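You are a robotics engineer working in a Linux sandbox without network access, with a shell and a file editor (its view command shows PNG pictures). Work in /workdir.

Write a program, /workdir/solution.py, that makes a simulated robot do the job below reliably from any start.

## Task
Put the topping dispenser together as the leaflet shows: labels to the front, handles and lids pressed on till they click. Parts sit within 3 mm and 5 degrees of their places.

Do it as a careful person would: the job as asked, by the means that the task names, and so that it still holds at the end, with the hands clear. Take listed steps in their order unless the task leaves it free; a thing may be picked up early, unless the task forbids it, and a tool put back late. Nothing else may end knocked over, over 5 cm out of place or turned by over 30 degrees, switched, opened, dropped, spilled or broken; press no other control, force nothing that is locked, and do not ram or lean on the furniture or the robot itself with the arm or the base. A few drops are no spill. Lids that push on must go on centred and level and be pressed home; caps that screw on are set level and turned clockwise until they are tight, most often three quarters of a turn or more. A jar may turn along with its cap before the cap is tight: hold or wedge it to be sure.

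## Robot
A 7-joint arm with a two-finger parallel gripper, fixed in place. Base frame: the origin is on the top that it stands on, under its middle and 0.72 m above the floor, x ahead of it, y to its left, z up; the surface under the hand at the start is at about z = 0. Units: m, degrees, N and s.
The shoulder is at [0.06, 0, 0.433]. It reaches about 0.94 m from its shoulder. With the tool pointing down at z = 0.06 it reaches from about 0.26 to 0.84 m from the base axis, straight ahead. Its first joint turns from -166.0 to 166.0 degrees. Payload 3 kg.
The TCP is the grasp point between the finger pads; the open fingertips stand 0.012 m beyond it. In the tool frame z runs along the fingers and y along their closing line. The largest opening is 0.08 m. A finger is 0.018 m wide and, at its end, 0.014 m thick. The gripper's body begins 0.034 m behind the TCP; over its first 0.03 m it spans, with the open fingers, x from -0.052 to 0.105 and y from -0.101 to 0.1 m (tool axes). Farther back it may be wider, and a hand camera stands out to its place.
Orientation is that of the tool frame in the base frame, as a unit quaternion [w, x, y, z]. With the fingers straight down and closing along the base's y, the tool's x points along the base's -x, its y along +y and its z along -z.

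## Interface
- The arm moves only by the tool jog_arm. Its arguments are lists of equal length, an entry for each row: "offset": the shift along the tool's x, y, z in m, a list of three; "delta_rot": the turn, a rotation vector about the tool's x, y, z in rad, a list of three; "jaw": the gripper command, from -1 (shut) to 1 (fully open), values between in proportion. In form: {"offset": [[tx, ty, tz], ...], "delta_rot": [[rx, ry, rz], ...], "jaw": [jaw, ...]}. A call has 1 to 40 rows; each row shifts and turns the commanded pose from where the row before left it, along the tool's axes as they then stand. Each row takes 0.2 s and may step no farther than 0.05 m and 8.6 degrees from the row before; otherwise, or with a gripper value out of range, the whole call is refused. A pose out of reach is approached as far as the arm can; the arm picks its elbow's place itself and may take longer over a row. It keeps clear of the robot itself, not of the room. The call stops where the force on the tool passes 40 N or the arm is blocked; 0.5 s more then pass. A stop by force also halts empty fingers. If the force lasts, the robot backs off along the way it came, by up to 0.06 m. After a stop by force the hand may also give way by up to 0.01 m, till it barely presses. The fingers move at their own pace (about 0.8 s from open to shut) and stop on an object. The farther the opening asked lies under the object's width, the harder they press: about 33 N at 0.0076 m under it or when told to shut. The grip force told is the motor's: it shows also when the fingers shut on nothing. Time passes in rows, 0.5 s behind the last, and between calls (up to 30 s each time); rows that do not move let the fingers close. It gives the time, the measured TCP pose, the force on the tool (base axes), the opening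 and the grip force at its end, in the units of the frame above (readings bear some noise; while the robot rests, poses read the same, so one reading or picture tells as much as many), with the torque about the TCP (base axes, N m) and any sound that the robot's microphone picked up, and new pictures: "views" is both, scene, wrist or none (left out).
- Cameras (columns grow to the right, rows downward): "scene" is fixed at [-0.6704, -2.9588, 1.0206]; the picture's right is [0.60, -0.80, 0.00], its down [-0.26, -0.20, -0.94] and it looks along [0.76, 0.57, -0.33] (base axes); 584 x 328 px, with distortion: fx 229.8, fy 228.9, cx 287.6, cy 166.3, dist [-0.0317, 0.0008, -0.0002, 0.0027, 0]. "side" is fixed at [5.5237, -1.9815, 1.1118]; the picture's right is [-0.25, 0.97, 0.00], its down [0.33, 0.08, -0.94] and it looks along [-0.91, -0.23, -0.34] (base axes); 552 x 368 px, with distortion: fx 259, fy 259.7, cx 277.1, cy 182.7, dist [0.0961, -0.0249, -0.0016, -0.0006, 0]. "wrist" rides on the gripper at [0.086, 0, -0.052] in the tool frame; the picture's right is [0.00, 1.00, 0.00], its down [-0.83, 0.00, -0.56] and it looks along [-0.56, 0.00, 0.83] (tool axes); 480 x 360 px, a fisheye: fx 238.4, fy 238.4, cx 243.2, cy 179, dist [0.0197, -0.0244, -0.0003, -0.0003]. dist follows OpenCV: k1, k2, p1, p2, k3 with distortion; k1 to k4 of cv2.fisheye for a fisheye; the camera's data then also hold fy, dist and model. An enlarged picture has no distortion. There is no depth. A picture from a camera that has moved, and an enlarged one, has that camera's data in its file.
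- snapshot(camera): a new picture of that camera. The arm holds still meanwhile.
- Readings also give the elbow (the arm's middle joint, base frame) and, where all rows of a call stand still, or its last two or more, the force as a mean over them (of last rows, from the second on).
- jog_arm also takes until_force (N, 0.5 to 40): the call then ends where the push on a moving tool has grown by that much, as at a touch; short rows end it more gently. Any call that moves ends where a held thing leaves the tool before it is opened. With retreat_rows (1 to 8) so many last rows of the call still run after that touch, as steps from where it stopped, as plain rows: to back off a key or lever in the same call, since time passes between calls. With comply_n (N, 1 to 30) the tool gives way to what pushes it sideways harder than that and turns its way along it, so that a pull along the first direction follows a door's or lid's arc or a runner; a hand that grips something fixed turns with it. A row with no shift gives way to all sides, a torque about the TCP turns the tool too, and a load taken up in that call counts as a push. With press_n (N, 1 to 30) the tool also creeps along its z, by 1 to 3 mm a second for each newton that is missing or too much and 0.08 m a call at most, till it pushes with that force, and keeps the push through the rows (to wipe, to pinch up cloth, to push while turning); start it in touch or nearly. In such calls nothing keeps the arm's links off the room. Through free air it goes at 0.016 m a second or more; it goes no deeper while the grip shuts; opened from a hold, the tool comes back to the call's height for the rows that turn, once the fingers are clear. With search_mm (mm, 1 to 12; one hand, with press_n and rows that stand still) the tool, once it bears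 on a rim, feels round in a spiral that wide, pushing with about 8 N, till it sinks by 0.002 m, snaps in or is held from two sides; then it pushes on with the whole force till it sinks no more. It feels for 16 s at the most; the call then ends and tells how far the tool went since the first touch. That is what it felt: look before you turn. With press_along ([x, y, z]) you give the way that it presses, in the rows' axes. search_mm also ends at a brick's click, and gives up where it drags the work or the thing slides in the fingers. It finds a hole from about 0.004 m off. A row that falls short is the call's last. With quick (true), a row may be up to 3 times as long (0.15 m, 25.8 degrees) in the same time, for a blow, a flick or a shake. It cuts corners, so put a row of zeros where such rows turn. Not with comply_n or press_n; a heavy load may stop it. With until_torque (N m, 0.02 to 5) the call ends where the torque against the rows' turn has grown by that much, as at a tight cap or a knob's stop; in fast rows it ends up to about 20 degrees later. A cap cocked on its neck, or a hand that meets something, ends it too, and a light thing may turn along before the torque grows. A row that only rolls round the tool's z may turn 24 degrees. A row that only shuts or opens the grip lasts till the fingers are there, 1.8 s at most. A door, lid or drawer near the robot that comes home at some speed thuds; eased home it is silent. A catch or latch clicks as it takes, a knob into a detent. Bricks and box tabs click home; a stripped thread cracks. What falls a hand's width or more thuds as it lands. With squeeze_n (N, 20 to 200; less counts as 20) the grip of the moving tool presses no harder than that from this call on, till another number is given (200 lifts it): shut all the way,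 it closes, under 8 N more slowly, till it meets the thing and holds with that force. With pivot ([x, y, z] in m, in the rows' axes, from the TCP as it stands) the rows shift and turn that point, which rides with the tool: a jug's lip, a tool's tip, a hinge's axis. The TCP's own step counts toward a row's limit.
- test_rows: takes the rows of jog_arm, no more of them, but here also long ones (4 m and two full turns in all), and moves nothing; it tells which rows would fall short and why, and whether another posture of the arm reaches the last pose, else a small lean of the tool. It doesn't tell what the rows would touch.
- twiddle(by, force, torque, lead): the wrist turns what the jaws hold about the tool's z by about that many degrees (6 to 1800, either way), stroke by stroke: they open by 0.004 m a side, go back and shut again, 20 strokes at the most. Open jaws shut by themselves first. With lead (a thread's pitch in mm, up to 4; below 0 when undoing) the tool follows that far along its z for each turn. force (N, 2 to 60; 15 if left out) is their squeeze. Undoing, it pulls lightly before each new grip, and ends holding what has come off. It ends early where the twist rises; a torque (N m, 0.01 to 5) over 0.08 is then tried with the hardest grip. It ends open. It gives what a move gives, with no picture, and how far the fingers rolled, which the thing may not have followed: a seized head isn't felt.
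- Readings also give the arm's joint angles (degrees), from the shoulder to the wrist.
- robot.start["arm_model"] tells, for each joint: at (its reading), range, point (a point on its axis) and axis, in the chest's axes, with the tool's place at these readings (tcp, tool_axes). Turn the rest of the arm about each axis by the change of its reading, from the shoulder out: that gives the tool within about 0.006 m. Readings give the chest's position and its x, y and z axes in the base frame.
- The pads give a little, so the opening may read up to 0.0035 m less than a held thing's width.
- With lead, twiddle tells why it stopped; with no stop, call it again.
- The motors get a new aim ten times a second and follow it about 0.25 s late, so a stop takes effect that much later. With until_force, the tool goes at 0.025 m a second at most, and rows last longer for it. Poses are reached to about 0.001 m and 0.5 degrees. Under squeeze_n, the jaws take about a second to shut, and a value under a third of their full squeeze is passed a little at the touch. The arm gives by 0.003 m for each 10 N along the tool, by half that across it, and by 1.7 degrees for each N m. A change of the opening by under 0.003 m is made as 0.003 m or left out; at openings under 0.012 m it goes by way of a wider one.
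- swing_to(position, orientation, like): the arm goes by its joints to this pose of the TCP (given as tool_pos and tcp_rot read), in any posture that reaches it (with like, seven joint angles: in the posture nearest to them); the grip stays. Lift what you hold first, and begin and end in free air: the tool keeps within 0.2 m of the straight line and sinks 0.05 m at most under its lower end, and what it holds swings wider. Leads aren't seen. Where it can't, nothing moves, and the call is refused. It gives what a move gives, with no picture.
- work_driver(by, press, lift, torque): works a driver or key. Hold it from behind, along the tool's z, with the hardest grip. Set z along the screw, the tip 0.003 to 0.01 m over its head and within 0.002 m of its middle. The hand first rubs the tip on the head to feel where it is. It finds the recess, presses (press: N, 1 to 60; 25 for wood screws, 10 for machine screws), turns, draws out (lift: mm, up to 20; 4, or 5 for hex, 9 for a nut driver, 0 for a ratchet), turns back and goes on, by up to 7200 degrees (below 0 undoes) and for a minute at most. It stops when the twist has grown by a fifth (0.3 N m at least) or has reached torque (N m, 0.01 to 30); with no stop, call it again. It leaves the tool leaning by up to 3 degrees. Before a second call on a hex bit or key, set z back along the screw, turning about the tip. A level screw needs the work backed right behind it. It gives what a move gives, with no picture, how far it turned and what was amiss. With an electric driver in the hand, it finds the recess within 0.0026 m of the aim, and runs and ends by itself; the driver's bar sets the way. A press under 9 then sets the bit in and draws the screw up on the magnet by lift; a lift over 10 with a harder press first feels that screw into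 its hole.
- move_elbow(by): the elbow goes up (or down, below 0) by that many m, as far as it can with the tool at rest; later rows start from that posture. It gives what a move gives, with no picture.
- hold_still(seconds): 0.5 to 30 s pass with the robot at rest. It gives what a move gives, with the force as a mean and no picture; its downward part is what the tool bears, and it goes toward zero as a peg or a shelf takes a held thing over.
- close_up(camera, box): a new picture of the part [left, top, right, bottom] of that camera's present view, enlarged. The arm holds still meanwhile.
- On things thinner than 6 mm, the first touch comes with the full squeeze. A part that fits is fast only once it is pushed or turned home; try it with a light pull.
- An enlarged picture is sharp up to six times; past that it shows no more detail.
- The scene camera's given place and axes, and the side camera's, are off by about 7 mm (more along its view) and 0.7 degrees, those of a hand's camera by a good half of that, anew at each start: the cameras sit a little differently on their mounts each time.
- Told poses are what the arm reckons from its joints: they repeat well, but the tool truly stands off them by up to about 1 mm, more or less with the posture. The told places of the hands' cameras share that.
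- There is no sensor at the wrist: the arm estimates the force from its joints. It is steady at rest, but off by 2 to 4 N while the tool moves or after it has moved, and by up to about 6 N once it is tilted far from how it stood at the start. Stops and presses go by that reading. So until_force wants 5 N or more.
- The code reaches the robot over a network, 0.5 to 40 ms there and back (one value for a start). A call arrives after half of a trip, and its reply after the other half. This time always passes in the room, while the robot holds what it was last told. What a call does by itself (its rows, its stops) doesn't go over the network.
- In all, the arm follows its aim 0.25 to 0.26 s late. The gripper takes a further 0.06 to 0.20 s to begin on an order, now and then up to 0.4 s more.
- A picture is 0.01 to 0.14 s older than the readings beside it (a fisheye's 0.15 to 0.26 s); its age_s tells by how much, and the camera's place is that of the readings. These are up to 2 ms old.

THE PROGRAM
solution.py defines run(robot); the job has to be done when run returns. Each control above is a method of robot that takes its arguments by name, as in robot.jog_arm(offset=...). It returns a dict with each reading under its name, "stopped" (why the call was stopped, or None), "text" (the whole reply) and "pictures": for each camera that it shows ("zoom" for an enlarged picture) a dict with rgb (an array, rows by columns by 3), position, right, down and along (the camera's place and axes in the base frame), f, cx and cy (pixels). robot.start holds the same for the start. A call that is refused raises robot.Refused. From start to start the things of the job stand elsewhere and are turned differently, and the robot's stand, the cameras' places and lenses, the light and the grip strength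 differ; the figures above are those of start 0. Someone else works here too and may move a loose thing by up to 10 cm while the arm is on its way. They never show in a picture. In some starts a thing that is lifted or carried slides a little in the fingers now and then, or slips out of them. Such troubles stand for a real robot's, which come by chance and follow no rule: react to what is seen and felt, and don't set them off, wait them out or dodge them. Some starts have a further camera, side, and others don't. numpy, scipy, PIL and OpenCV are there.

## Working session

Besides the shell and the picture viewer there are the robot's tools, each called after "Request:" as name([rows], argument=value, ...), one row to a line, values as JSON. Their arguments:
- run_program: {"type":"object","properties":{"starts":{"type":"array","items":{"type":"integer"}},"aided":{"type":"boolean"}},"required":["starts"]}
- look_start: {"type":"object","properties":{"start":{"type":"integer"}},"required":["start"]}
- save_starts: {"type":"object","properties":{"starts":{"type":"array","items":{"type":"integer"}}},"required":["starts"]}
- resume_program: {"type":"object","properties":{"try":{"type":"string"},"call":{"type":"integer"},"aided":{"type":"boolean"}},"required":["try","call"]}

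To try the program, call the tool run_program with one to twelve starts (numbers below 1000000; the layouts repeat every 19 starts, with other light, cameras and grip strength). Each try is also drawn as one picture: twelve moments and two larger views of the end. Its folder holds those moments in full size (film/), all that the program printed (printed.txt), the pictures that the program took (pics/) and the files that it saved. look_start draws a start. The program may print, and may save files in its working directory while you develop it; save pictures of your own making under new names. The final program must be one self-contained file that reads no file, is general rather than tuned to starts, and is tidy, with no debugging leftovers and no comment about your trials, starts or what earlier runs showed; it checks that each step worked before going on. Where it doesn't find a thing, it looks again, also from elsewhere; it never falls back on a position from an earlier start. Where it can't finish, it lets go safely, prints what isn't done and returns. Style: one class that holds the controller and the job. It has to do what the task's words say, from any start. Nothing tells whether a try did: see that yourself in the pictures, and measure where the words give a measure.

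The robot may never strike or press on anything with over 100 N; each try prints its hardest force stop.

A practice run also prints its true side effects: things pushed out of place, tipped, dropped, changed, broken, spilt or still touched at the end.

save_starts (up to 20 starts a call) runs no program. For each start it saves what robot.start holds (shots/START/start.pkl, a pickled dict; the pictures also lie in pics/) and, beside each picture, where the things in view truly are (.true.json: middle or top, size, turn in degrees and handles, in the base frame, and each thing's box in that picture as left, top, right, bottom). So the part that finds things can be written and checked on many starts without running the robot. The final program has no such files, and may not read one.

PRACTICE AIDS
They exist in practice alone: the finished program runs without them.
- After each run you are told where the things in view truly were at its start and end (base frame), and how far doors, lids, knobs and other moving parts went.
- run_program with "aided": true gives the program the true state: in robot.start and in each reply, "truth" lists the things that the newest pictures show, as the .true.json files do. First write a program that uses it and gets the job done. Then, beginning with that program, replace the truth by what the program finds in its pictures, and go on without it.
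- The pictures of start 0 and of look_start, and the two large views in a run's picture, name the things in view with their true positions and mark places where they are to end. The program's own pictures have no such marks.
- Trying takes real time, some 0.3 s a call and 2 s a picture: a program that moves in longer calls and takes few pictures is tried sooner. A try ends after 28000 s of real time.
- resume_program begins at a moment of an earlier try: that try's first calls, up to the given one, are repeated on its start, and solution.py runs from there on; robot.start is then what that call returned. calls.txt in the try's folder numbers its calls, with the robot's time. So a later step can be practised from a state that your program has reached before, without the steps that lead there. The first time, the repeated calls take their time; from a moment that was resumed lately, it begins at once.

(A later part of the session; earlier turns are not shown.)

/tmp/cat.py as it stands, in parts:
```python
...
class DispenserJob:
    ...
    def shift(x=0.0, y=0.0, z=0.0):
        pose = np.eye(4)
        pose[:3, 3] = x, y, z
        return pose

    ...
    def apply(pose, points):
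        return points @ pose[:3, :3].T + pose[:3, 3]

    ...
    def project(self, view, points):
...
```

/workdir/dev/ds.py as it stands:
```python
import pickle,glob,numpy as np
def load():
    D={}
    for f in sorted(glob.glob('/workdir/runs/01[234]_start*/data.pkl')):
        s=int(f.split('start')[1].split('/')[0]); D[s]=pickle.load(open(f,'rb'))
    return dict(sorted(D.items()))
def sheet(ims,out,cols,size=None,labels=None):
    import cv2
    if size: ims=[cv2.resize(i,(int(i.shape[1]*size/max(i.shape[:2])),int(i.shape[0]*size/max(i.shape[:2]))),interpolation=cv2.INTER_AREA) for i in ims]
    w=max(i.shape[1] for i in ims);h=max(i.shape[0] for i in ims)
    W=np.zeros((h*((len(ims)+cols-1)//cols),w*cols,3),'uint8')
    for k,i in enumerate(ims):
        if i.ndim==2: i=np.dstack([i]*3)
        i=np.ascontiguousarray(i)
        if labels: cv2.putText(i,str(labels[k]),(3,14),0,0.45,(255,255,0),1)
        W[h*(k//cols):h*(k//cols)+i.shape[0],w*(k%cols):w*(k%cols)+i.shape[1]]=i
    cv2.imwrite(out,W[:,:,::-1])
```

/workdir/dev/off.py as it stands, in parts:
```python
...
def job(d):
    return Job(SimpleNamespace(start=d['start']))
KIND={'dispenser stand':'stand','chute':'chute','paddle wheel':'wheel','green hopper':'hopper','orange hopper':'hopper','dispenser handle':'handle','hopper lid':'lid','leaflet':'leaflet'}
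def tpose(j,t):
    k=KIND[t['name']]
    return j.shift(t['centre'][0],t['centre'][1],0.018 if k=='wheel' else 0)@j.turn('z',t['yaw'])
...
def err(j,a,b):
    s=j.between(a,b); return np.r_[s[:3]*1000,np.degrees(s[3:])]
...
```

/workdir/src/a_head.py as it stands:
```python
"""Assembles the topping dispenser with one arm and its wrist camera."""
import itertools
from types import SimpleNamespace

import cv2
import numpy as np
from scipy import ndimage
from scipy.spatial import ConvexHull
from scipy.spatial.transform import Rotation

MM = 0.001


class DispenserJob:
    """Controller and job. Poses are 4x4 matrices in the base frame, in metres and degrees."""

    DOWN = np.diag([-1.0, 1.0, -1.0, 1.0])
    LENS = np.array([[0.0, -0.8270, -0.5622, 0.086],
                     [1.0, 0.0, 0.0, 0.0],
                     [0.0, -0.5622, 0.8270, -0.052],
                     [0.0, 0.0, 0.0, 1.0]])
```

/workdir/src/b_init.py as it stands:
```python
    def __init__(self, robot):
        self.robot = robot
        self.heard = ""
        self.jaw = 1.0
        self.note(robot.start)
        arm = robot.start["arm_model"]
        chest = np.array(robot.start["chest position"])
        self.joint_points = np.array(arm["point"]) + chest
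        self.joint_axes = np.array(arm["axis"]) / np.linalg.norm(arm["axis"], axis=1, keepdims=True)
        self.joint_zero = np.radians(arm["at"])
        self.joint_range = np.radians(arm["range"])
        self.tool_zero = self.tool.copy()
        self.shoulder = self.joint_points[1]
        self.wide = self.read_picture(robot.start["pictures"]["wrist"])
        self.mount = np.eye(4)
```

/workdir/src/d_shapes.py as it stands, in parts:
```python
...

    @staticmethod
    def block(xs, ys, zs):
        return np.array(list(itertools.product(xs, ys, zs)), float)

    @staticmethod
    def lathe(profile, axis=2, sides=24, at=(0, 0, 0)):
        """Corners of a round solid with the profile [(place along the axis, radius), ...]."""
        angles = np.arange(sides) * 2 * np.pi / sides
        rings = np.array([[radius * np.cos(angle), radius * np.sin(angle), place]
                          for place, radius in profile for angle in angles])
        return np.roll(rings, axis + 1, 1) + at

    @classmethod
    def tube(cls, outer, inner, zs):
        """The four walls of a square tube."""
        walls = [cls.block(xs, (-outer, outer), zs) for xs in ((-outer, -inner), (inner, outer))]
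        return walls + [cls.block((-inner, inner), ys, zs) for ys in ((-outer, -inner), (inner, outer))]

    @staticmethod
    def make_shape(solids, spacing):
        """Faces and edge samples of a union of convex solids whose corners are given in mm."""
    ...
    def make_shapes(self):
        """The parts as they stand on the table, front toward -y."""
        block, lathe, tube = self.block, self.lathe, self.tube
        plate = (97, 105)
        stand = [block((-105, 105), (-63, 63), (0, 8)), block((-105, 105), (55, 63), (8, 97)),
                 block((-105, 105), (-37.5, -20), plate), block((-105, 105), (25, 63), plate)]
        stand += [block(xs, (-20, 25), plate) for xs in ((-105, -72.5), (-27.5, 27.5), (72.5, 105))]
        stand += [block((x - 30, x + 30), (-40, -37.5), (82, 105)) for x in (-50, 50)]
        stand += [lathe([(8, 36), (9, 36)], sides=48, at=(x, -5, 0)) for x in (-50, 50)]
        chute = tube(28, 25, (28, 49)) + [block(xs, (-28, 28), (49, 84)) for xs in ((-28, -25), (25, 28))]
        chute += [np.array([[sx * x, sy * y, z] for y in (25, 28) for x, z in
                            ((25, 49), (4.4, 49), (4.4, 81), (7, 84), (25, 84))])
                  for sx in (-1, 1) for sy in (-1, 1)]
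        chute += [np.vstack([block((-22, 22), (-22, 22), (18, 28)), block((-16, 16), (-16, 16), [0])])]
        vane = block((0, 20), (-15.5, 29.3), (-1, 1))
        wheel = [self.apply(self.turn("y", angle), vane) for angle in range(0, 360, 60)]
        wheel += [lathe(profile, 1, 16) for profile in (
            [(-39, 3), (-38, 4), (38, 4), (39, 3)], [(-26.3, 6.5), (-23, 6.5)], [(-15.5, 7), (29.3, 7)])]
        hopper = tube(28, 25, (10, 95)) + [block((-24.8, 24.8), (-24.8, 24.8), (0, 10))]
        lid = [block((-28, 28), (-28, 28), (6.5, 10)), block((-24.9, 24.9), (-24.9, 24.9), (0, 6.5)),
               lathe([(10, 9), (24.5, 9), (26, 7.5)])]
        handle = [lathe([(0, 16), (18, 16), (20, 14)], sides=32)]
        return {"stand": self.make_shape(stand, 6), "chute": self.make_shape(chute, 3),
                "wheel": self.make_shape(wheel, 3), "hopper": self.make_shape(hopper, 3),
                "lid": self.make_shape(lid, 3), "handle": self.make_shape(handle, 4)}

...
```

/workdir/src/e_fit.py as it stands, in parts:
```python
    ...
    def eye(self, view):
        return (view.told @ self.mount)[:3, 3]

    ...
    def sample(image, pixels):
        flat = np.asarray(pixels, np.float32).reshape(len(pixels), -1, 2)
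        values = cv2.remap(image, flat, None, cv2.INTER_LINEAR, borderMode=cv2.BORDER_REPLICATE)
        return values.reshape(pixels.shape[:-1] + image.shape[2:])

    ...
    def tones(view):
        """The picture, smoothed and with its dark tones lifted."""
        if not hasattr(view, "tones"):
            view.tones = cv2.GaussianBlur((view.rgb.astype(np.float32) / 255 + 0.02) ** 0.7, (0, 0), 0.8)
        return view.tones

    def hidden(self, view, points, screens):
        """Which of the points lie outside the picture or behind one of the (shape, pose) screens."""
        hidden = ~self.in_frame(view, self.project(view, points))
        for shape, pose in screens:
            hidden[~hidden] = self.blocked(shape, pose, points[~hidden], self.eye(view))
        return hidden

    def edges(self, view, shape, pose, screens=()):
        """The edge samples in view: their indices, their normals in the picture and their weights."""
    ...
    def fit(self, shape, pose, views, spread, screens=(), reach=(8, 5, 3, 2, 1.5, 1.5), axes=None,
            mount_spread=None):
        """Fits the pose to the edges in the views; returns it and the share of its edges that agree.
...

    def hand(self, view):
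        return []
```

View /workdir/pics/a.png

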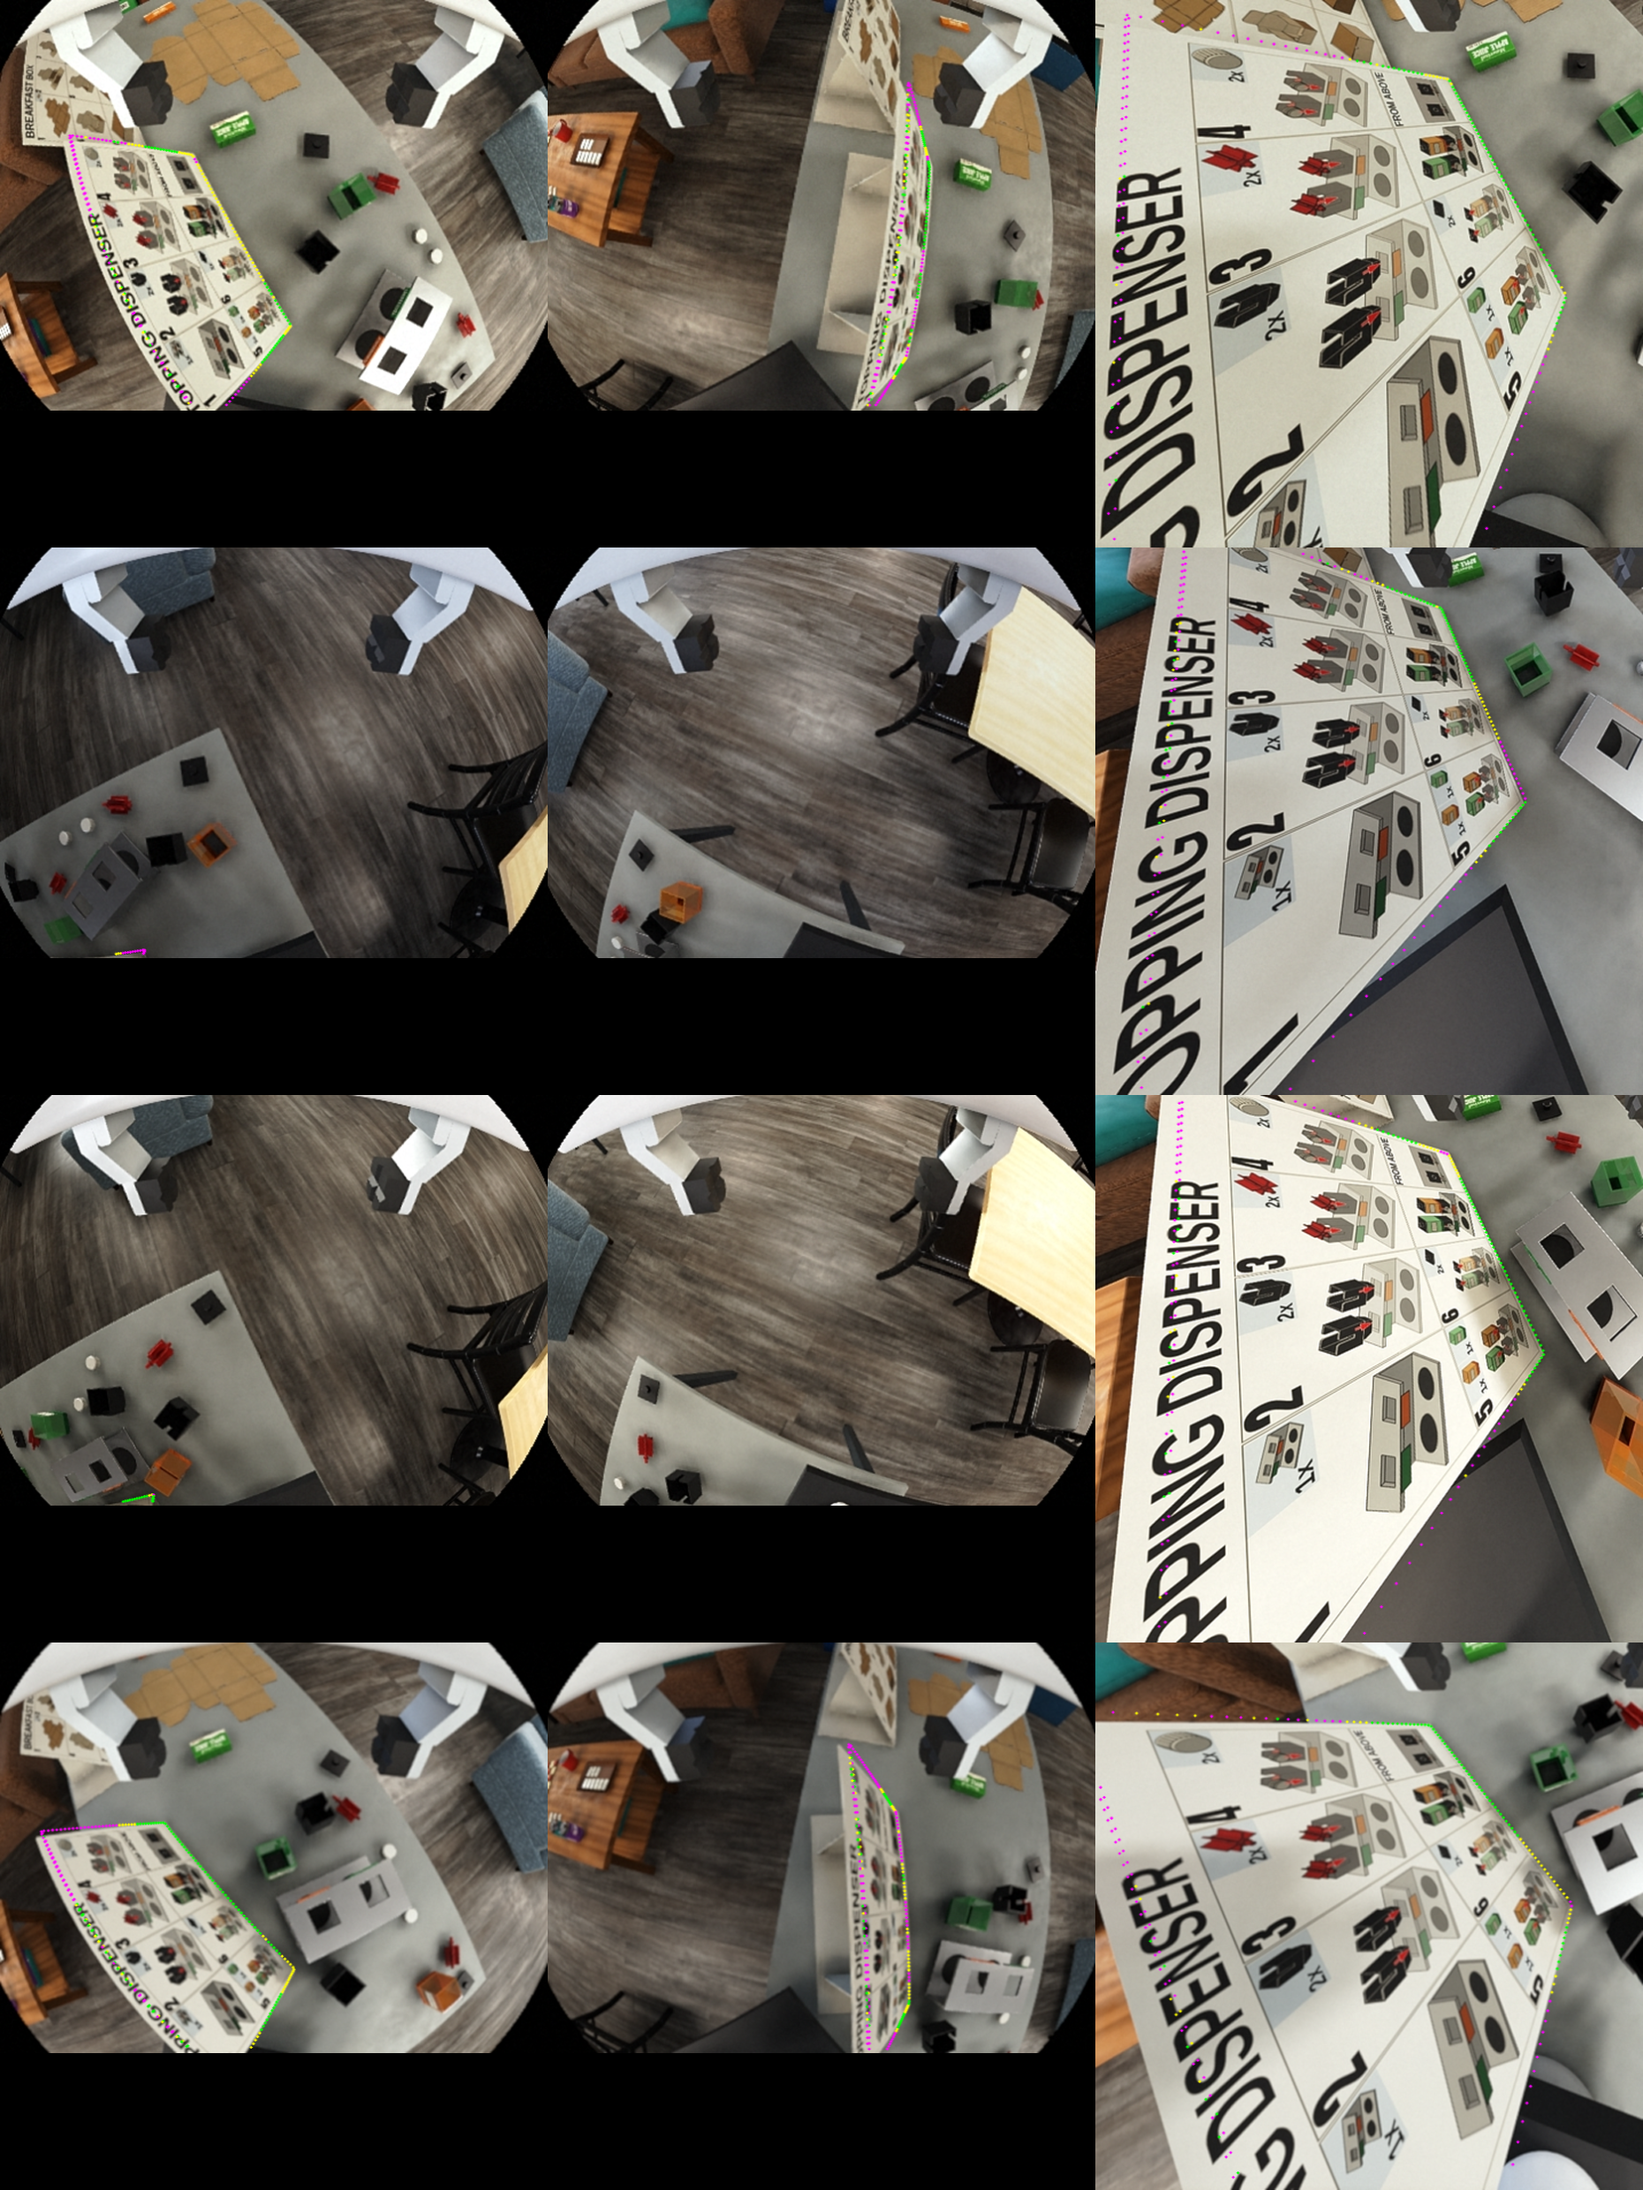

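```bash
cd /workdir && python3 - <<'EOF'
s=open('src/d_shapes.py').read()
s=s.replace('''        return {"stand": self.make_shape(stand, 6),''','''        leaflet = [np.vstack([block((-210, 210), (-96, -94), [0]), block((-210, 210), (56, 58), [265])])]
        return {"leaflet": self.make_shape(leaflet, 10),
                "stand": self.make_shape(stand, 6),''')
s+='''
    @staticmethod
    def hand_boxes(opening):
        """The hand as boxes (x, y and z limits in mm, tool frame); the first six are its fingers."""
        gap = opening / MM / 2
        fingers = [((-half, half), sorted((side * gap, side * (gap + thick))), zs) for side in (-1, 1)
                   for half, thick, zs in ((9.5, 15, (-9, 12)), (11, 22, (-20, -9)), (12, 27, (-34, -20)))]
        return np.array(fingers + [
            ((-22, 22), (-101, 101), (-60, -34)), ((-32, 32), (-101, 101), (-110, -55)),
            ((-52, -28), (-25, 25), (-85, -40)), ((-48, 48), (-48, 48), (-260, -110)),
            ((30, 90), (-15, 15), (-110, -60)), ((68, 105), (-22, 22), (-75, -34))], float)

    def hand(self, view):
        """The fingers and the hand's body as a screen in the view."""
        if not hasattr(view, "hand"):
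            solids = [self.block(*box) for box in self.hand_boxes(view.opening)[:8]]
            view.hand = [(self.make_shape(solids, 100), view.tool)]
        return view.hand
'''
open('src/d_shapes.py','w').write(s)
s=open('src/e_fit.py').read()
s=s[:s.index("\n    def hand(self, view):")]
open('src/e_fit.py','w').write(s)
s=open('src/b_init.py').read()
s+="        self.shapes = self.make_shapes()\n"
open('src/b_init.py','w').write(s)
EOF
cat > src/f_find.py <<'EOF'

    # ---------------------------------------------------------------- finding

    @staticmethod
    def grain(image, blur):
        """Edge strength, from 0 to 1, times the cosine and sine of twice the edge's direction."""
        dx, dy = (cv2.Sobel(image, cv2.CV_32F, *order) / 4 for order in ((1, 0), (0, 1)))
        field = np.dstack([(dx * dx - dy * dy).sum(2), 2 * (dx * dy).sum(2)])
        field /= np.linalg.norm(field, axis=2, keepdims=True) + 0.12 ** 2
        return cv2.GaussianBlur(field, (0, 0), blur) * max(1.0, 0.7 * blur)

    @staticmethod
    def doubled(normals):
        return np.c_[normals[:, 0] ** 2 - normals[:, 1] ** 2, 2 * normals[:, 0] * normals[:, 1]]

    def scan(self, shape, poses, views, span, step, screens=(), ways=np.eye(3)[:2]):
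        """Slides each pose over a grid along two ways; the best of each, best first, with its score."""
        ticks = np.arange(-round(span / step), round(span / step) + 1) * step
        grid = np.array(list(itertools.product(ticks, ticks)))
        middle = self.apply(poses[0], shape.middle)
        fields = [self.grain(self.tones(view), max(0.6, 0.5 * step * view.f / np.linalg.norm(middle - self.eye(view))))
                  for view in views]
        found = []
        for pose in poses:
            score, total = np.zeros(len(grid)), 1e-9
            for view, field in zip(views, fields):
                index, normals, weights = self.edges(view, shape, pose, [*screens, *self.hand(view)])
                if len(index) < 5:
                    continue
                marks = np.cumsum(weights)
                few = np.searchsorted(marks, (np.arange(60) + 0.5) / 60 * marks[-1])
                points = self.apply(pose, shape.points[index[few]])
                pixels = self.project(view, points)
                slopes = np.stack([self.project(view, points + way * MM) - pixels for way in ways], 1) / MM
                values = self.sample(field, pixels[:, None] + grid @ slopes)
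                score += np.einsum("ngk,nk->g", values, self.doubled(normals[few])) * marks[-1] / 60
                total += marks[-1]
            found.append((score.max() / total, self.shift(*grid[score.argmax()] @ ways) @ pose))
        return sorted(found, key=lambda entry: -entry[0])

    def match(self, shape, poses, views, span, step, screens=(), spread=(5, 5, 0, 0, 0, 8), axes=None,
              ways=np.eye(3)[:2], tries=3):
        """The best fit from a scan round the poses, and the share of its edges that agree."""
        middle = self.apply(poses[0], shape.middle)
        first = max(2, *(step * view.f / np.linalg.norm(middle - self.eye(view)) for view in views))
        reach = np.maximum(first * np.array([1, 0.7, 0.5, 0.3, 0.2, 0]), 1.5)
        fits = [self.fit(shape, pose, views, spread, screens, reach, axes)
                for _, pose in self.scan(shape, poses, views, span, step, screens, ways)[:tries]]
        return max(fits, key=lambda entry: entry[1])

    def level(self, height):
        """A grid of points over the table within reach, at a height."""
        xs, ys = np.arange(-0.3, 1.0, self.CELL), np.arange(-1.0, 1.0, self.CELL)
        return np.dstack([*np.meshgrid(xs, ys), np.full((len(ys), len(xs)), height)])

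    def seen(self, view, cells, screens):
        coarse = cells[::3, ::3]
        seen = ~self.hidden(view, coarse.reshape(-1, 3), [*screens, *self.hand(view)])
        seen = cv2.erode(seen.reshape(coarse.shape[:2]).astype(np.float32), np.ones((3, 3)))
        return cv2.resize(seen, cells.shape[1::-1], interpolation=cv2.INTER_NEAREST)

    def peaks(self, score, apart, count):
        """Rows and columns of the highest local maxima."""
        tops = np.argwhere((score == ndimage.maximum_filter(score, int(2 * apart / self.CELL) + 1)) & (score > 0))
        return [tuple(top) for top in tops[np.argsort(-score[tuple(tops.T)])[:count]]]

    def sweep(self, shape, heights, views, count):
        """Likely poses of a large upright thing, by its level edges at the given heights."""
        layers = []
        for height in heights:
            cells = self.level(height)
            seen = [self.seen(view, cells, [])[..., None] for view in views]
            field = sum(share * self.grain(self.sample(self.tones(view), self.project(view, cells)), 1.0)
                        for view, share in zip(views, seen)) / (sum(seen) + 0.5)
            level = np.flatnonzero((np.abs(shape.points[:, 2] - height) < MM / 10))
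            layers.append((np.pad(field, ((70, 70), (70, 70), (0, 0))), level[::len(level) // 50 + 1]))
        rows, columns = cells.shape[:2]
        best, best_yaw = np.zeros((2, rows, columns), np.float32)
        for yaw in np.arange(0, 360, 2.5):
            turn, score = self.turn("z", yaw), np.zeros((rows, columns), np.float32)
            for field, index in layers:
                offsets = np.rint(self.apply(turn, shape.points[index]) / self.CELL).astype(int) + 70
                ways = -self.doubled(self.apply(turn, shape.tangents[index])).astype(np.float32)
                for (x, y, _), way in zip(offsets, ways):
                    score += cv2.transform(field[y:y + rows, x:x + columns], way[None])
            best_yaw[score > best] = yaw
            best = np.maximum(best, score)
        return [self.shift(*cells[top][:2]) @ self.turn("z", best_yaw[top]) for top in self.peaks(best, 0.02, count)]

    @staticmethod
    def likeness(view, colour):
        """For each pixel, how much it looks like the colour; for black and white, on a log scale."""
        rgb = view.rgb.astype(np.float32) / 255
        if colour in ("black", "white"):
            return np.log(rgb.max(2) + 0.08) * -1 if colour == "black" else np.log(rgb.min(2) + 0.25) * 2
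        hue, saturation, value = cv2.split(cv2.cvtColor(rgb, cv2.COLOR_RGB2HSV))
        middle, width, least = {"red": (0, 11, 0.5), "orange": (23, 12, 0.5), "green": (120, 35, 0.25)}[colour]
        return ((np.abs((hue - middle + 180) % 360 - 180) < width) & (saturation > least) & (value > 0.12)).astype(np.float32)

    def spots(self, colour, height, radius, views, screens, count):
        """Places where a patch of the colour stands out from what is round it."""
        cells = self.level(height)
        ticks = np.arange(-16, 17) * self.CELL
        away = np.hypot(*np.meshgrid(ticks, ticks))
        inner, ring = (mask / np.float32(mask.sum()) for mask in
                       (away < 0.85 * radius, (away > 1.3 * radius) & (away < 1.3 * radius + 0.016)))
        votes, count_seen = 0, 0.3
        for view in views:
            seen = self.seen(view, cells, screens)
            patch = self.sample(self.likeness(view, colour), self.project(view, cells))
            votes = votes + seen * np.clip(cv2.filter2D(patch, -1, inner - ring), 0, 0.8)
            count_seen = count_seen + seen
        reach = np.linalg.norm(cells[..., :2] - self.shoulder[:2], axis=2)
        score = cv2.GaussianBlur(votes / count_seen * (reach > 0.13) * (reach < 0.92), (0, 0), 1)
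        return [(cells[top], score[top]) for top in self.peaks(score - 0.08, 0.025, count)]

    def tint(self, view, shape, pose, colour):
        """From 0 to 1, how well the picture's colour inside the shape's outline suits the colour."""
        outline = cv2.convexHull(np.rint(self.project(view, self.apply(pose, shape.corners))).astype(np.int32))
        mask = cv2.fillConvexPoly(np.zeros(view.rgb.shape[:2], np.uint8), outline, 1)
        if mask.sum() < 10:
            return 0.0
        ring = cv2.dilate(mask, np.ones((int(0.5 * mask.sum() ** 0.5) + 3,) * 2)) > mask
        likeness = self.likeness(view, colour)
        if colour in ("black", "white"):
            contrast = np.median(likeness[mask > 0]) - np.median(likeness[ring])
            inside = np.median(view.rgb[mask > 0], 0) + 40
            return float(np.clip(contrast / 0.3, 0, 1) * (inside.max() < 1.45 * inside.min()))
        return float(min(1, likeness[mask > 0].mean() / 0.5))
EOF
sed -i 's/^    DOWN = /    CELL = 0.004\n    DOWN = /' src/a_head.py
cd dev; cat > t4.py <<'EOF'
from off import *
import pickle,collections
D=load(); M=pickle.load(open('mounts.pkl','rb')); ims=[]
for s,d in D.items():
    j=job(d); S=j.shapes; V=d['wide']+[j.wide]
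    for name,k,hs,cnt in (('dispenser stand','stand',[0.105],4),('leaflet','leaflet',[0,0.265],8)):
        t=[t for t in d['truth'] if t['name']==name]
        if not t: continue
        t0=time.time(); c=j.sweep(S[k],hs,V,cnt); t1=time.time()
        P=tpose(j,t[0]); out=[]
        for q in c:
            Q,sc=j.match(S[k],[q@j.turn('z',a) for a in ((0,180) if k=='stand' else (-2,0,2))],V,0.028 if k=='stand' else 0.06,0.004,tries=2)
            e=err(j,P,Q); out.append('(%d %d %d %.2f)'%(e[0],e[1],e[5],sc))
        print(s,k,round(t1-t0,1),round(time.time()-t1,1),*out)
        j.mount=M[s]
EOF
python3 t4.py
```

```text
0 stand 2.5 0.9 (5 9 -1 0.50) (635 -822 -26 0.43) (626 -839 -25 0.46) (545 -674 66 0.42)
0 leaflet 5.2 1.4 (0 -2 0 0.87) (481 86 0 0.74) (-762 -260 89 0.57) (180 112 -179 0.50) (-571 -289 -90 0.45) (70 111 -178 0.52) (281 40 14 0.43) (-388 -405 0 0.41)
1 stand 2.9 1.0 (4 2 0 0.76) (882 -507 179 0.44) (743 -440 86 0.45) (880 -551 -3 0.46)
1 leaflet 5.6 1.4 (3 0 0 0.83) (107 -1 0 0.73) (-8 114 179 0.68) (444 -37 -15 0.59) (33 113 -179 0.62) (130 112 179 0.60) (-793 -86 75 0.56) (-613 -146 -103 0.48)
2 stand 2.8 0.9 (0 0 0 0.76) (-273 -394 -29 0.65) (-385 -329 -31 0.58) (-273 -393 -29 0.65)
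3 stand 2.7 1.0 (2 3 0 0.65) (292 331 154 0.53) (282 309 155 0.52) (-715 667 -27 0.40)
3 leaflet 5.6 1.4 (0 1 0 0.89) (-1019 219 -89 0.54) (237 -386 1 0.50) (204 -387 1 0.47) (150 -389 1 0.44) (63 -389 1 0.43) (278 -576 -178 0.58) (35 112 179 0.79)
4 stand 2.9 1.0 (0 -1 0 0.79) (-16 -344 16 0.44) (14 -394 17 0.50) (-613 -572 -121 0.37)
4 leaflet 5.5 1.5 (-2 0 0 0.90) (-996 372 -94 0.46) (98 -419 -7 0.43) (193 -432 -7 0.43) (157 -427 -7 0.44) (-766 -134 82 0.48) (-770 -160 82 0.49) (166 -621 172 0.46)
5 stand 2.8 0.9 (-3 1 0 0.72) (110 420 173 0.72) (59 349 82 0.52) (110 420 173 0.72)
5 leaflet 5.3 1.3 (0 0 0 0.88) (0 0 0 0.88) (-755 -231 80 0.48) (-753 -194 81 0.48) (2 -191 179 0.42) (-734 -102 78 0.48) (265 -674 170 0.54) (-722 -46 79 0.44)
6 stand 2.6 1.0 (-4 5 0 0.50) (-334 -842 87 0.46) (-283 -690 -1 0.43) (-264 -687 -5 0.44)
6 leaflet 4.7 1.2 (-2 -2 0 0.85) (184 -2 0 0.59) (-555 -257 -97 0.50) (-742 -212 82 0.51) (66 -192 -178 0.39) (537 -39 -7 0.84) (105 -673 172 0.59) (424 -24 -6 0.59)
7 stand 2.5 0.9 (1 0 0 0.76) (-81 -440 6 0.66) (-81 -440 5 0.65) (-42 -397 96 0.56)
8 stand 2.4 0.8 (-1 -15 -1 0.47) (-465 -70 92 0.47) (-463 -118 93 0.45) (-387 -183 -86 0.53)
8 leaflet 5.0 1.2 (-4 0 0 0.71) (-4 0 0 0.70) (-1024 282 -90 0.50) (-745 -218 87 0.45) (-744 -183 87 0.46) (6 115 -179 0.70) (-8 185 -179 0.46) (42 186 -179 0.52)
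9 stand 2.7 0.9 (4 6 0 0.71) (-47 -298 173 0.54) (-55 -320 -7 0.52) (-136 -394 173 0.56)
9 leaflet 5.4 1.3 (0 -1 0 0.99) (-984 240 -92 0.61) (-680 -250 88 0.47) (256 -418 -1 0.51) (240 -418 -1 0.50) (124 -415 -1 0.46) (-100 -410 -1 0.41) (24 -413 -1 0.42)
10 stand 2.5 1.1 (-1 -1 -1 0.68) (157 304 -172 0.40) (98 -3 0 0.35) (-220 258 176 0.22)
10 leaflet 5.1 1.4 (-1 -1 0 0.92) (-152 -381 -12 0.47) (150 -448 -12 0.46) (150 -448 -12 0.46) (0 112 179 0.82) (5 -415 -12 0.43) (88 -434 -12 0.43) (86 -431 -13 0.43)
11 stand 2.7 0.9 (1 1 -1 0.60) (-877 627 -24 0.36) (90 324 -3 0.41) (637 118 -1 0.34)
12 stand 2.7 1.0 (6 9 1 0.37) (972 -202 -170 0.37) (806 -98 97 0.38) (98 504 -172 0.30)
12 leaflet 5.5 1.6 (0 0 -1 0.78) (-501 -227 -101 0.44) (-687 -180 77 0.50) (452 -27 167 0.50) (-314 -375 -12 0.40) (-215 -397 -12 0.43) (-222 -397 -12 0.41) (-232 -393 -12 0.42)
13 stand 3.1 0.9 (4 1 0 0.85) (87 394 179 0.61) (87 394 179 0.61) (191 393 179 0.60)
14 stand 2.7 0.9 (-4 0 0 0.87) (28 409 -173 0.66) (147 421 -174 0.59) (-4 0 0 0.87)
15 stand 2.7 1.0 (0 -1 0 0.83) (399 105 -51 0.52) (418 120 129 0.53) (495 146 -51 0.47)
16 stand 2.8 0.9 (0 2 0 0.77) (449 -93 85 0.62) (448 -113 86 0.62) (431 -328 85 0.56)
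17 stand 2.7 0.9 (0 -3 0 0.80) (117 400 -175 0.54) (117 394 -174 0.56) (-757 443 -173 0.45)
18 stand 2.7 0.9 (0 -1 0 0.66) (-399 -141 -56 0.62) (-484 -12 -56 0.59) (-514 34 -56 0.56)
18 leaflet 5.3 1.5 (0 -3 0 0.96) (-992 187 -91 0.66) (-680 -319 89 0.46) (-269 -410 0 0.39) (129 -413 0 0.40) (272 -413 0 0.43) (-353 -601 179 0.54) (-191 -411 0 0.41)
```

```bash
cd /workdir/dev; cat > t5.py <<'EOF'
from off import *
import pickle,collections
D=load(); M=pickle.load(open('mounts.pkl','rb')); ims=[]
SP={'chute':('chute','black',.048,.034,90),'hopper lid':('lid','black',.01,.032,90),'paddle wheel':('wheel','red',.018,.024,360),'green hopper':('hopper','green',.05,.036,90),'orange hopper':('hopper','orange',.05,.036,90),'dispenser handle':('handle','white',.012,.017,15)}
for s,d in D.items():
    j=job(d); S=j.shapes; V=d['wide']+[j.wide]; j.mount=M[s]
    scr=[(S[KIND[t['name']]],tpose(j,t)) for t in d['truth'] if t['name'] in('leaflet','dispenser stand')]
    t0=time.time()
    for name,(k,col,h,r,per) in SP.items():
        T=np.array([t['centre'][:2] for t in d['truth'] if t['name']==name]); out=[]; hit=0
        for c,sc in j.spots(col,h,r,V,scr,7):
            W=[v for v in V if not j.hidden(v,c[None],scr+j.hand(v))[0]]
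            if not W: continue
            P,ag=j.match(S[k],[j.shift(c[0],c[1],0.018*(k=='wheel'))@j.turn('z',a) for a in range(0,per,15)],W,0.015,0.003,scr,tries=2)
            ti=np.mean([j.tint(v,S[k],P,col) for v in W])
            e=np.linalg.norm(T-P[:2,3],axis=1).min()*1000; hit+=e<8
            out.append(('*%.0f'%e if e<20 else '')+'(%.2f %.2f %.2f)'%(sc,ag,ti))
        print(s,k,col,'' if hit>=len(T) else 'MISS',*out)
    print(time.time()-t0)
EOF
python3 t5.py | sed 's/0\././g'
```

```text
0 chute black  *1(.75 .64 1.00) *3(.73 .61 1.00) (.67 .52 1.00) (.62 .49 .79) (.58 .24 .40) (.56 .33 .80) (.51 .59 .31)
0 lid black  *3(.73 .80 1.00) (.72 .48 1.00) (.70 .43 1.00) (.69 .54 1.00) *2(.61 .84 1.00) (.59 .44 .75) (.54 .52 1.00)
0 wheel red  *2(.73 .82 1.00) *2(.64 .82 .88) (.08 .62 .08)
0 hopper green  (.58 .38 .86) *1(.53 .70 1.00)
0 hopper orange  *2(.65 .71 1.00) (.48 .46 .26) (.47 .58 1.00) (.42 .44 1.00) (.39 .45 1.00) (.36 .37 .99) (.34 .34 .75)
0 handle white MISS (.61 .85 1.00) (.58 .56 1.00) (.57 .58 .50) *3(.57 .81 .80) (.57 .65 1.00) (.54 .32 .81) (.52 .53 .50)
1.395187139511108
1 chute black  *2(.75 .57 1.00) *0(.72 .53 1.00) (.61 .47 1.00) (.54 .42 .70) (.50 .31 .43) (.50 .36 .65) (.45 .43 .91)
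1 lid black  *1(.72 .73 1.00) *4(.69 .77 .94) (.64 .40 1.00) (.57 .39 1.00) (.57 .52 1.00) (.53 .26 1.00) (.53 .51 .54)
1 wheel red  *5(.71 .86 1.00) *4(.60 .67 .82)
1 hopper green  *2(.61 .61 1.00) (.59 .34 .88)
1 hopper orange  *6(.61 .77 1.00) (.48 .51 1.00) (.42 .38 1.00) (.41 .34 .75) (.37 .52 1.00) (.37 .40 1.00) (.34 .45 .26)
1 handle white MISS (.61 .71 1.00) (.60 .41 .74) (.59 .83 1.00) (.53 .61 1.00) (.51 .50 .50) *2(.50 .69 .86) (.50 .70 1.00)
1.158960103988647
2 chute black  *2(.75 .57 1.00) (.73 .28 .52) *1(.70 .56 1.00) (.61 .32 1.00) (.61 .39 .74) (.59 .52 .67) (.58 .17 .68)
2 lid black  *3(.74 .79 1.00) *3(.71 .78 1.00) (.71 .29 1.00) (.66 .39 1.00) (.63 .46 1.00) (.62 .23 .23) (.61 .52 1.00)
2 wheel red  *2(.74 .86 1.00) *2(.73 .79 1.00) (.27 .62 .31) (.13 .63 .15) (.12 .50 .14)
2 hopper green  *2(.63 .68 1.00) (.61 .46 .71) (.13 .57 .13)
2 hopper orange  *5(.59 .63 1.00) (.42 .48 1.00) (.41 .32 1.00) (.40 .51 1.00) (.30 .47 1.00) (.23 .26 1.00) (.23 .62 .14)
2 handle white MISS (.69 .31 .80) (.63 .21 .27) (.61 .56 .23) (.61 .41 1.00) (.60 .62 .98) (.60 .90 1.00) (.60 .27 .58)
9.360068321228027
3 chute black  *4(.72 .59 1.00) *1(.67 .76 1.00) (.60 .20 .65) (.60 .36 1.00) (.58 .35 1.00) (.54 .42 .57) (.50 .41 .50)
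3 lid black  *4(.71 .79 1.00) *3(.70 .79 1.00) (.67 .49 1.00) (.62 .23 .46) (.59 .62 1.00) (.59 .32 .71) (.57 .35 .75)
3 wheel red  *3(.73 .78 1.00) *4(.73 .75 .97)
3 hopper green  (.67 .39 .80) *1(.60 .71 1.00)
3 hopper orange  *4(.46 .63 .99) (.40 .30 1.00) (.40 .39 1.00) (.40 .49 1.00) (.38 .61 .27) (.27 .49 1.00) (.25 .37 1.00)
3 handle white  (.69 .33 .77) *3(.60 .81 1.00) (.56 .37 .83) (.56 .63 1.00) *3(.55 .76 .86) (.53 .32 .00) (.52 .29 .18)
9.926772117614746
4 chute black  *4(.74 .51 1.00) *6(.71 .60 1.00) (.64 .28 .59) (.59 .21 .95) (.57 .39 .00) (.57 .18 .92) (.52 .57 1.00)
4 lid black  (.68 .38 1.00) (.67 .33 1.00) *4(.67 .57 .91) *7(.65 .69 1.00) (.62 .40 1.00) (.61 .60 1.00) (.60 .41 1.00)
4 wheel red  *6(.73 .74 1.00) *4(.71 .64 .98)
4 hopper green  (.66 .34 .80) *3(.58 .47 1.00)
4 hopper orange  *4(.60 .69 1.00) (.48 .43 1.00) (.45 .26 .65) (.41 .28 1.00) (.40 .45 1.00) (.38 .58 .27) (.35 .21 1.00)
4 handle white  (.69 .32 .50) *4(.57 .66 .75) (.55 .17 .02) *3(.53 .71 .79) (.52 .46 1.00) (.49 .26 .65) (.46 .45 .92)
9.98132848739624
5 chute black  *2(.75 .68 1.00) *2(.71 .66 1.00) (.65 .57 .50) (.61 .39 1.00) (.60 .32 .33) (.60 .32 .64) (.56 .84 1.00)
5 lid black  (.74 .52 1.00) *3(.72 .79 1.00) (.68 .43 1.00) *3(.67 .88 .96) (.67 .44 1.00) (.59 .69 1.00) (.59 .34 .80)
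5 wheel red  *3(.73 .75 1.00) *2(.59 .74 .82)
5 hopper green MISS *13(.61 .50 1.00) (.60 .31 .84) (.29 .35 .84)
5 hopper orange  *2(.50 .68 1.00) (.48 .58 .44) (.46 .44 1.00) (.37 .17 .77) (.08 .32 .13)
5 handle white  (.68 .44 .23) (.59 .65 1.00) (.59 .61 1.00) (.59 .48 1.00) (.59 .48 1.00) *2(.53 .78 1.00) *3(.53 .84 .89)
9.551961898803711
6 chute black  *2(.75 .64 1.00) *3(.73 .59 1.00) (.59 .39 .67) (.55 .34 .63) (.55 .34 1.00) (.53 .57 1.00) (.45 .47 .59)
6 lid black  *2(.75 .83 1.00) *2(.71 .79 1.00) (.66 .52 1.00) (.65 .40 .60) (.60 .41 .67) (.58 .37 1.00) (.54 .63 1.00)
6 wheel red  *3(.74 .77 1.00) *4(.73 .77 1.00) (.10 .57 .08)
6 hopper green  *3(.62 .70 1.00) (.54 .39 .78)
6 hopper orange  *4(.71 .68 1.00) (.44 .40 1.00) (.43 .28 .25) (.32 .32 1.00) (.32 .30 1.00) (.31 .41 1.00) (.29 .43 1.00)
6 handle white MISS (.60 .47 1.00) *4(.59 .75 .95) (.59 .82 1.00) (.57 .80 1.00) (.54 .39 .72) (.53 .27 .74) (.53 .32 .13)
1.763933181762695
7 chute black  *3(.74 .58 1.00) *5(.72 .68 1.00) (.65 .29 .51) (.59 .35 1.00) (.57 .66 1.00) (.54 .74 .89) (.50 .17 .58)
7 lid black MISS *9(.74 .75 1.00) (.73 .40 1.00) *3(.72 .82 1.00) (.65 .51 1.00) (.61 .62 1.00) (.61 .61 1.00) (.58 .50 .75)
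7 wheel red  *3(.74 .75 1.00) *6(.73 .74 1.00) (.37 .62 .42) (.14 .56 .16) (.13 .66 .16)
7 hopper green MISS (.60 .33 .73) *10(.59 .38 1.00) (.16 .58 .12)
7 hopper orange  *4(.62 .69 1.00) (.55 .50 1.00) (.50 .43 1.00) (.45 .51 1.00) (.45 .57 .34) (.45 .49 1.00) (.42 .23 1.00)
7 handle white MISS (.69 .34 .50) (.62 .37 .91) (.62 .29 .61) (.61 .68 1.00) *3(.61 .78 .95) (.60 .55 .39) (.60 .48 1.00)
1.291076898574829
8 chute black  *1(.74 .45 1.00) *3(.73 .48 1.00) (.63 .37 .75) (.62 .41 .59) (.58 .27 .00) (.55 .34 .08) (.52 .48 .17)
8 lid black  *4(.73 .80 1.00) (.72 .34 1.00) *2(.72 .72 1.00) (.68 .59 1.00) (.65 .38 1.00) (.63 .30 .50) (.53 .49 1.00)
8 wheel red  *1(.73 .63 1.00) *2(.73 .73 1.00)
8 hopper green MISS (.59 .32 .85) (.47 .34 .60) (.36 .46 .36)
8 hopper orange  *1(.61 .57 1.00) (.49 .34 1.00) (.46 .54 1.00) (.44 .46 1.00) (.42 .44 1.00) (.42 .32 1.00) (.41 .22 1.00)
8 handle white  (.69 .34 .50) *2(.54 .65 .80) (.54 .25 .52) *1(.51 .68 .86) (.48 .56 1.00) (.47 .24 .79) (.43 .29 .25)
11.053123950958252
9 chute black  *1(.75 .72 1.00) *2(.74 .74 1.00) (.65 .32 .32) (.60 .51 .42) (.60 .39 1.00) (.59 .43 1.00) (.59 .18 .50)
9 lid black  *2(.75 .89 1.00) *3(.74 .88 1.00) (.70 .35 1.00) (.69 .37 1.00) (.62 .35 .69) (.61 .39 1.00) (.61 .24 .43)
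9 wheel red  *2(.75 .83 1.00) *0(.70 .78 .95)
9 hopper green  (.67 .38 .84) *1(.61 .74 1.00) (.09 .46 .21)
9 hopper orange  *1(.62 .74 1.00) (.39 .32 1.00) (.37 .62 .27) (.36 .58 1.00) (.35 .34 1.00) (.28 .27 .90) (.27 .35 .97)
9 handle white  (.69 .32 .80) *2(.64 .80 1.00) (.62 .23 .28) (.59 .66 1.00) *2(.55 .84 .83) (.55 .28 .00) (.52 .38 .02)
11.182971954345703
10 chute black  *1(.75 .72 1.00) *2(.74 .74 1.00) (.64 .33 .16) (.61 .52 1.00) (.57 .26 1.00) (.54 .28 .39) (.51 .26 .95)
10 lid black  *2(.74 .89 1.00) *0(.70 .86 1.00) (.69 .35 1.00) (.68 .34 1.00) (.61 .39 .75) (.61 .09 1.00) (.61 .23 .71)
10 wheel red  *2(.74 .80 1.00) *3(.73 .79 1.00)
10 hopper green  *2(.61 .71 1.00) (.59 .41 .83)
10 hopper orange  *1(.57 .72 1.00) (.48 .57 .48) (.42 .26 1.00) (.37 .20 1.00) (.36 .44 1.00) (.36 .54 1.00) (.31 .29 .73)
10 handle white  (.69 .41 .50) *1(.64 .83 1.00) *1(.59 .87 .92) (.56 .26 .11) (.55 .32 .11) (.51 .44 1.00) (.45 .43 .70)
1.26111626625061
11 chute black  *3(.75 .45 1.00) *1(.74 .61 1.00) (.68 .30 .74) (.62 .37 .32) (.61 .37 .60) (.61 .32 1.00) (.59 .23 1.00)
11 lid black  *3(.75 .79 1.00) *2(.74 .83 1.00) (.70 .35 1.00) (.69 .40 1.00) (.67 .42 1.00) (.64 .30 .64) (.61 .52 1.00)
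11 wheel red  *3(.74 .80 1.00) *3(.71 .72 1.00) (.08 .43 .07)
11 hopper green  *0(.64 .70 1.00) (.63 .38 .71) (.09 .48 .08)
11 hopper orange  *2(.68 .66 1.00) (.46 .32 1.00) (.46 .49 .69) (.39 .38 1.00) (.37 .44 1.00) (.23 .30 1.00) (.12 .56 .07)
11 handle white MISS (.65 .52 1.00) (.61 .63 1.00) (.59 .57 1.00) (.58 .31 .50) (.58 .35 .37) (.57 .42 .06) (.56 .43 .07)
9.816754817962646
12 chute black  *2(.75 .76 1.00) *2(.73 .64 1.00) (.59 .29 1.00) (.54 .40 .50) (.54 .56 .50) (.51 .51 1.00) (.49 .33 .73)
12 lid black  (.73 .37 1.00) *2(.69 .80 1.00) (.68 .32 1.00) *3(.65 .84 1.00) (.62 .65 1.00) (.61 .32 .00) (.54 .48 1.00)
12 wheel red  *2(.73 .79 1.00) *4(.66 .82 .90)
12 hopper green  (.53 .34 .83) *2(.52 .68 .97)
12 hopper orange  *2(.56 .73 .98) (.43 .37 1.00) (.37 .43 1.00) (.33 .27 1.00) (.31 .27 1.00) (.31 .30 1.00) (.30 .40 1.00)
12 handle white MISS (.61 .29 .75) (.60 .29 .74) (.60 .79 1.00) (.59 .35 1.00) (.52 .29 .98) (.49 .54 1.00) *3(.48 .84 .75)
9.055174350738525
13 chute black  *1(.74 .63 1.00) *2(.73 .78 1.00) (.64 .36 .75) (.62 .40 1.00) (.60 .65 .34) (.60 .59 .50) (.58 .31 .60)
13 lid black  *2(.75 .90 1.00) *3(.74 .88 1.00) (.71 .41 1.00) (.67 .49 1.00) (.63 .41 1.00) (.61 .64 1.00) (.60 .36 .81)
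13 wheel red  *1(.74 .85 1.00) *3(.74 .85 1.00) (.25 .56 .28) (.09 .49 .10)
13 hopper green MISS *18(.66 .36 1.00) (.62 .43 .77) (.46 .37 .99) (.09 .54 .09)
13 hopper orange  *1(.54 .77 .99) (.46 .42 1.00) (.43 .41 1.00) (.40 .36 1.00) (.40 .42 1.00) (.38 .39 1.00) (.23 .23 1.00)
13 handle white MISS (.70 .36 .80) (.69 .33 1.00) (.68 .35 1.00) (.67 .29 .69) *2(.66 .85 1.00) (.66 .31 .73) (.64 .38 1.00)
1.82193922996521
14 chute black  *3(.75 .69 1.00) *4(.72 .61 1.00) (.67 .36 .56) (.61 .30 .50) (.57 .80 1.00) (.55 .65 .73) (.53 .65 1.00)
14 lid black  *3(.74 .84 1.00) *3(.73 .87 1.00) (.70 .37 1.00) (.67 .33 .97) (.61 .27 .86) (.61 .62 1.00) (.60 .50 .31)
14 wheel red  *4(.75 .80 1.00) *4(.73 .82 1.00) (.29 .64 .38) (.14 .54 .16) (.13 .65 .15) (.08 .62 .06)
14 hopper green  *3(.62 .70 1.00) (.61 .39 .81) (.57 .43 .89) (.17 .53 .18)
14 hopper orange  *3(.56 .78 1.00) (.54 .46 1.00) (.50 .41 1.00) (.43 .20 .57) (.41 .54 .28) (.40 .53 1.00) (.39 .58 1.00)
14 handle white MISS *3(.72 .82 1.00) (.69 .35 .38) (.60 .69 .00) (.60 .52 .57) (.60 .77 1.00) (.59 .82 1.00) (.59 .39 1.00)
11.119125127792358
15 chute black  *1(.75 .53 1.00) *5(.72 .69 1.00) (.65 .32 .50) (.63 .19 1.00) (.62 .39 .81) (.55 .36 .80) (.54 .63 1.00)
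15 lid black  *2(.74 .75 1.00) *7(.73 .87 1.00) (.69 .35 1.00) (.68 .37 1.00) (.66 .24 1.00) (.57 .41 .74) (.54 .41 .50)
15 wheel red  *1(.74 .73 1.00) *5(.72 .70 1.00) (.23 .59 .24) (.09 .49 .11)
15 hopper green  (.68 .46 .81) *5(.57 .74 1.00)
15 hopper orange  *1(.60 .70 1.00) (.39 .53 1.00) (.38 .33 1.00) (.35 .50 1.00) (.27 .34 1.00) (.26 .38 1.00) (.24 .51 1.00)
15 handle white MISS (.70 .35 1.00) (.67 .36 .95) (.66 .47 1.00) (.64 .41 1.00) (.64 .30 .72) (.63 .39 .87) (.62 .44 .83)
1.132510900497437
16 chute black  *1(.74 .68 1.00) *4(.68 .66 1.00) *5(.67 .66 1.00) (.66 .36 .72) (.61 .58 1.00) (.61 .45 .53) (.57 .36 .81)
16 lid black  *4(.73 .85 1.00) *1(.69 .77 1.00) (.67 .43 1.00) (.66 .57 1.00) (.62 .41 .97) (.62 .46 1.00) (.61 .45 1.00)
16 wheel red  *1(.74 .78 1.00) *4(.73 .70 1.00) (.26 .61 .35) (.13 .49 .15) (.12 .60 .13) (.09 .64 .06)
16 hopper green  (.66 .48 .82) *2(.55 .73 1.00) (.18 .54 .16)
16 hopper orange  (.58 .40 1.00) (.55 .52 1.00) *2(.53 .70 1.00) (.43 .34 .80) (.40 .38 1.00) (.39 .52 .28) (.21 .22 .50)
16 handle white MISS (.66 .42 .00) (.59 .64 .00) (.58 .62 1.00) (.56 .24 .16) (.56 .49 .92) (.56 .81 1.00) (.56 .83 1.00)
1.14352536201477
17 chute black  *0(.75 .53 1.00) *5(.72 .76 1.00) *12(.70 .36 1.00) (.68 .37 .82) (.61 .49 .50) (.60 .31 .16) (.60 .43 .50)
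17 lid black  *1(.75 .87 1.00) *3(.74 .89 1.00) (.74 .52 1.00) (.71 .40 1.00) (.67 .42 1.00) (.61 .32 .73) (.61 .50 1.00)
17 wheel red  *2(.75 .84 1.00) *3(.73 .78 1.00) (.26 .56 .30) (.09 .48 .11)
17 hopper green  (.69 .41 .80) *3(.61 .74 1.00) (.16 .46 .13)
17 hopper orange  *1(.62 .75 1.00) (.41 .41 1.00) (.36 .53 1.00) (.35 .41 1.00) (.26 .61 .15) (.23 .47 1.00) (.22 .20 1.00)
17 handle white MISS (.69 .32 1.00) (.59 .67 1.00) (.59 .41 .01) (.59 .60 1.00) (.58 .79 .00) (.58 .47 1.00) *3(.57 .80 1.00)
9.797972679138184
18 chute black  *3(.73 .64 1.00) *3(.69 .72 1.00) (.61 .48 .00) (.59 .40 .21) (.58 .47 .00) (.54 .35 .49) (.54 .58 1.00)
18 lid black  *4(.74 .90 1.00) *3(.69 .88 1.00) (.61 .49 1.00) (.59 .45 1.00) (.56 .35 .80) (.54 .38 .69) (.54 .58 1.00)
18 wheel red  *3(.73 .81 1.00) *3(.73 .80 1.00)
18 hopper green  (.59 .37 .80) *19(.55 .39 1.00) *4(.50 .77 1.00)
18 hopper orange  *2(.62 .77 1.00) (.42 .44 1.00) (.41 .21 1.00) (.40 .31 1.00) (.40 .47 1.00) (.39 .57 .27) (.36 .26 1.00)
18 handle white  (.69 .32 .58) (.64 .32 .87) (.63 .34 .59) (.63 .24 .26) (.59 .54 .64) *4(.57 .87 1.00) *4(.56 .82 .91)
9.844727039337158
```

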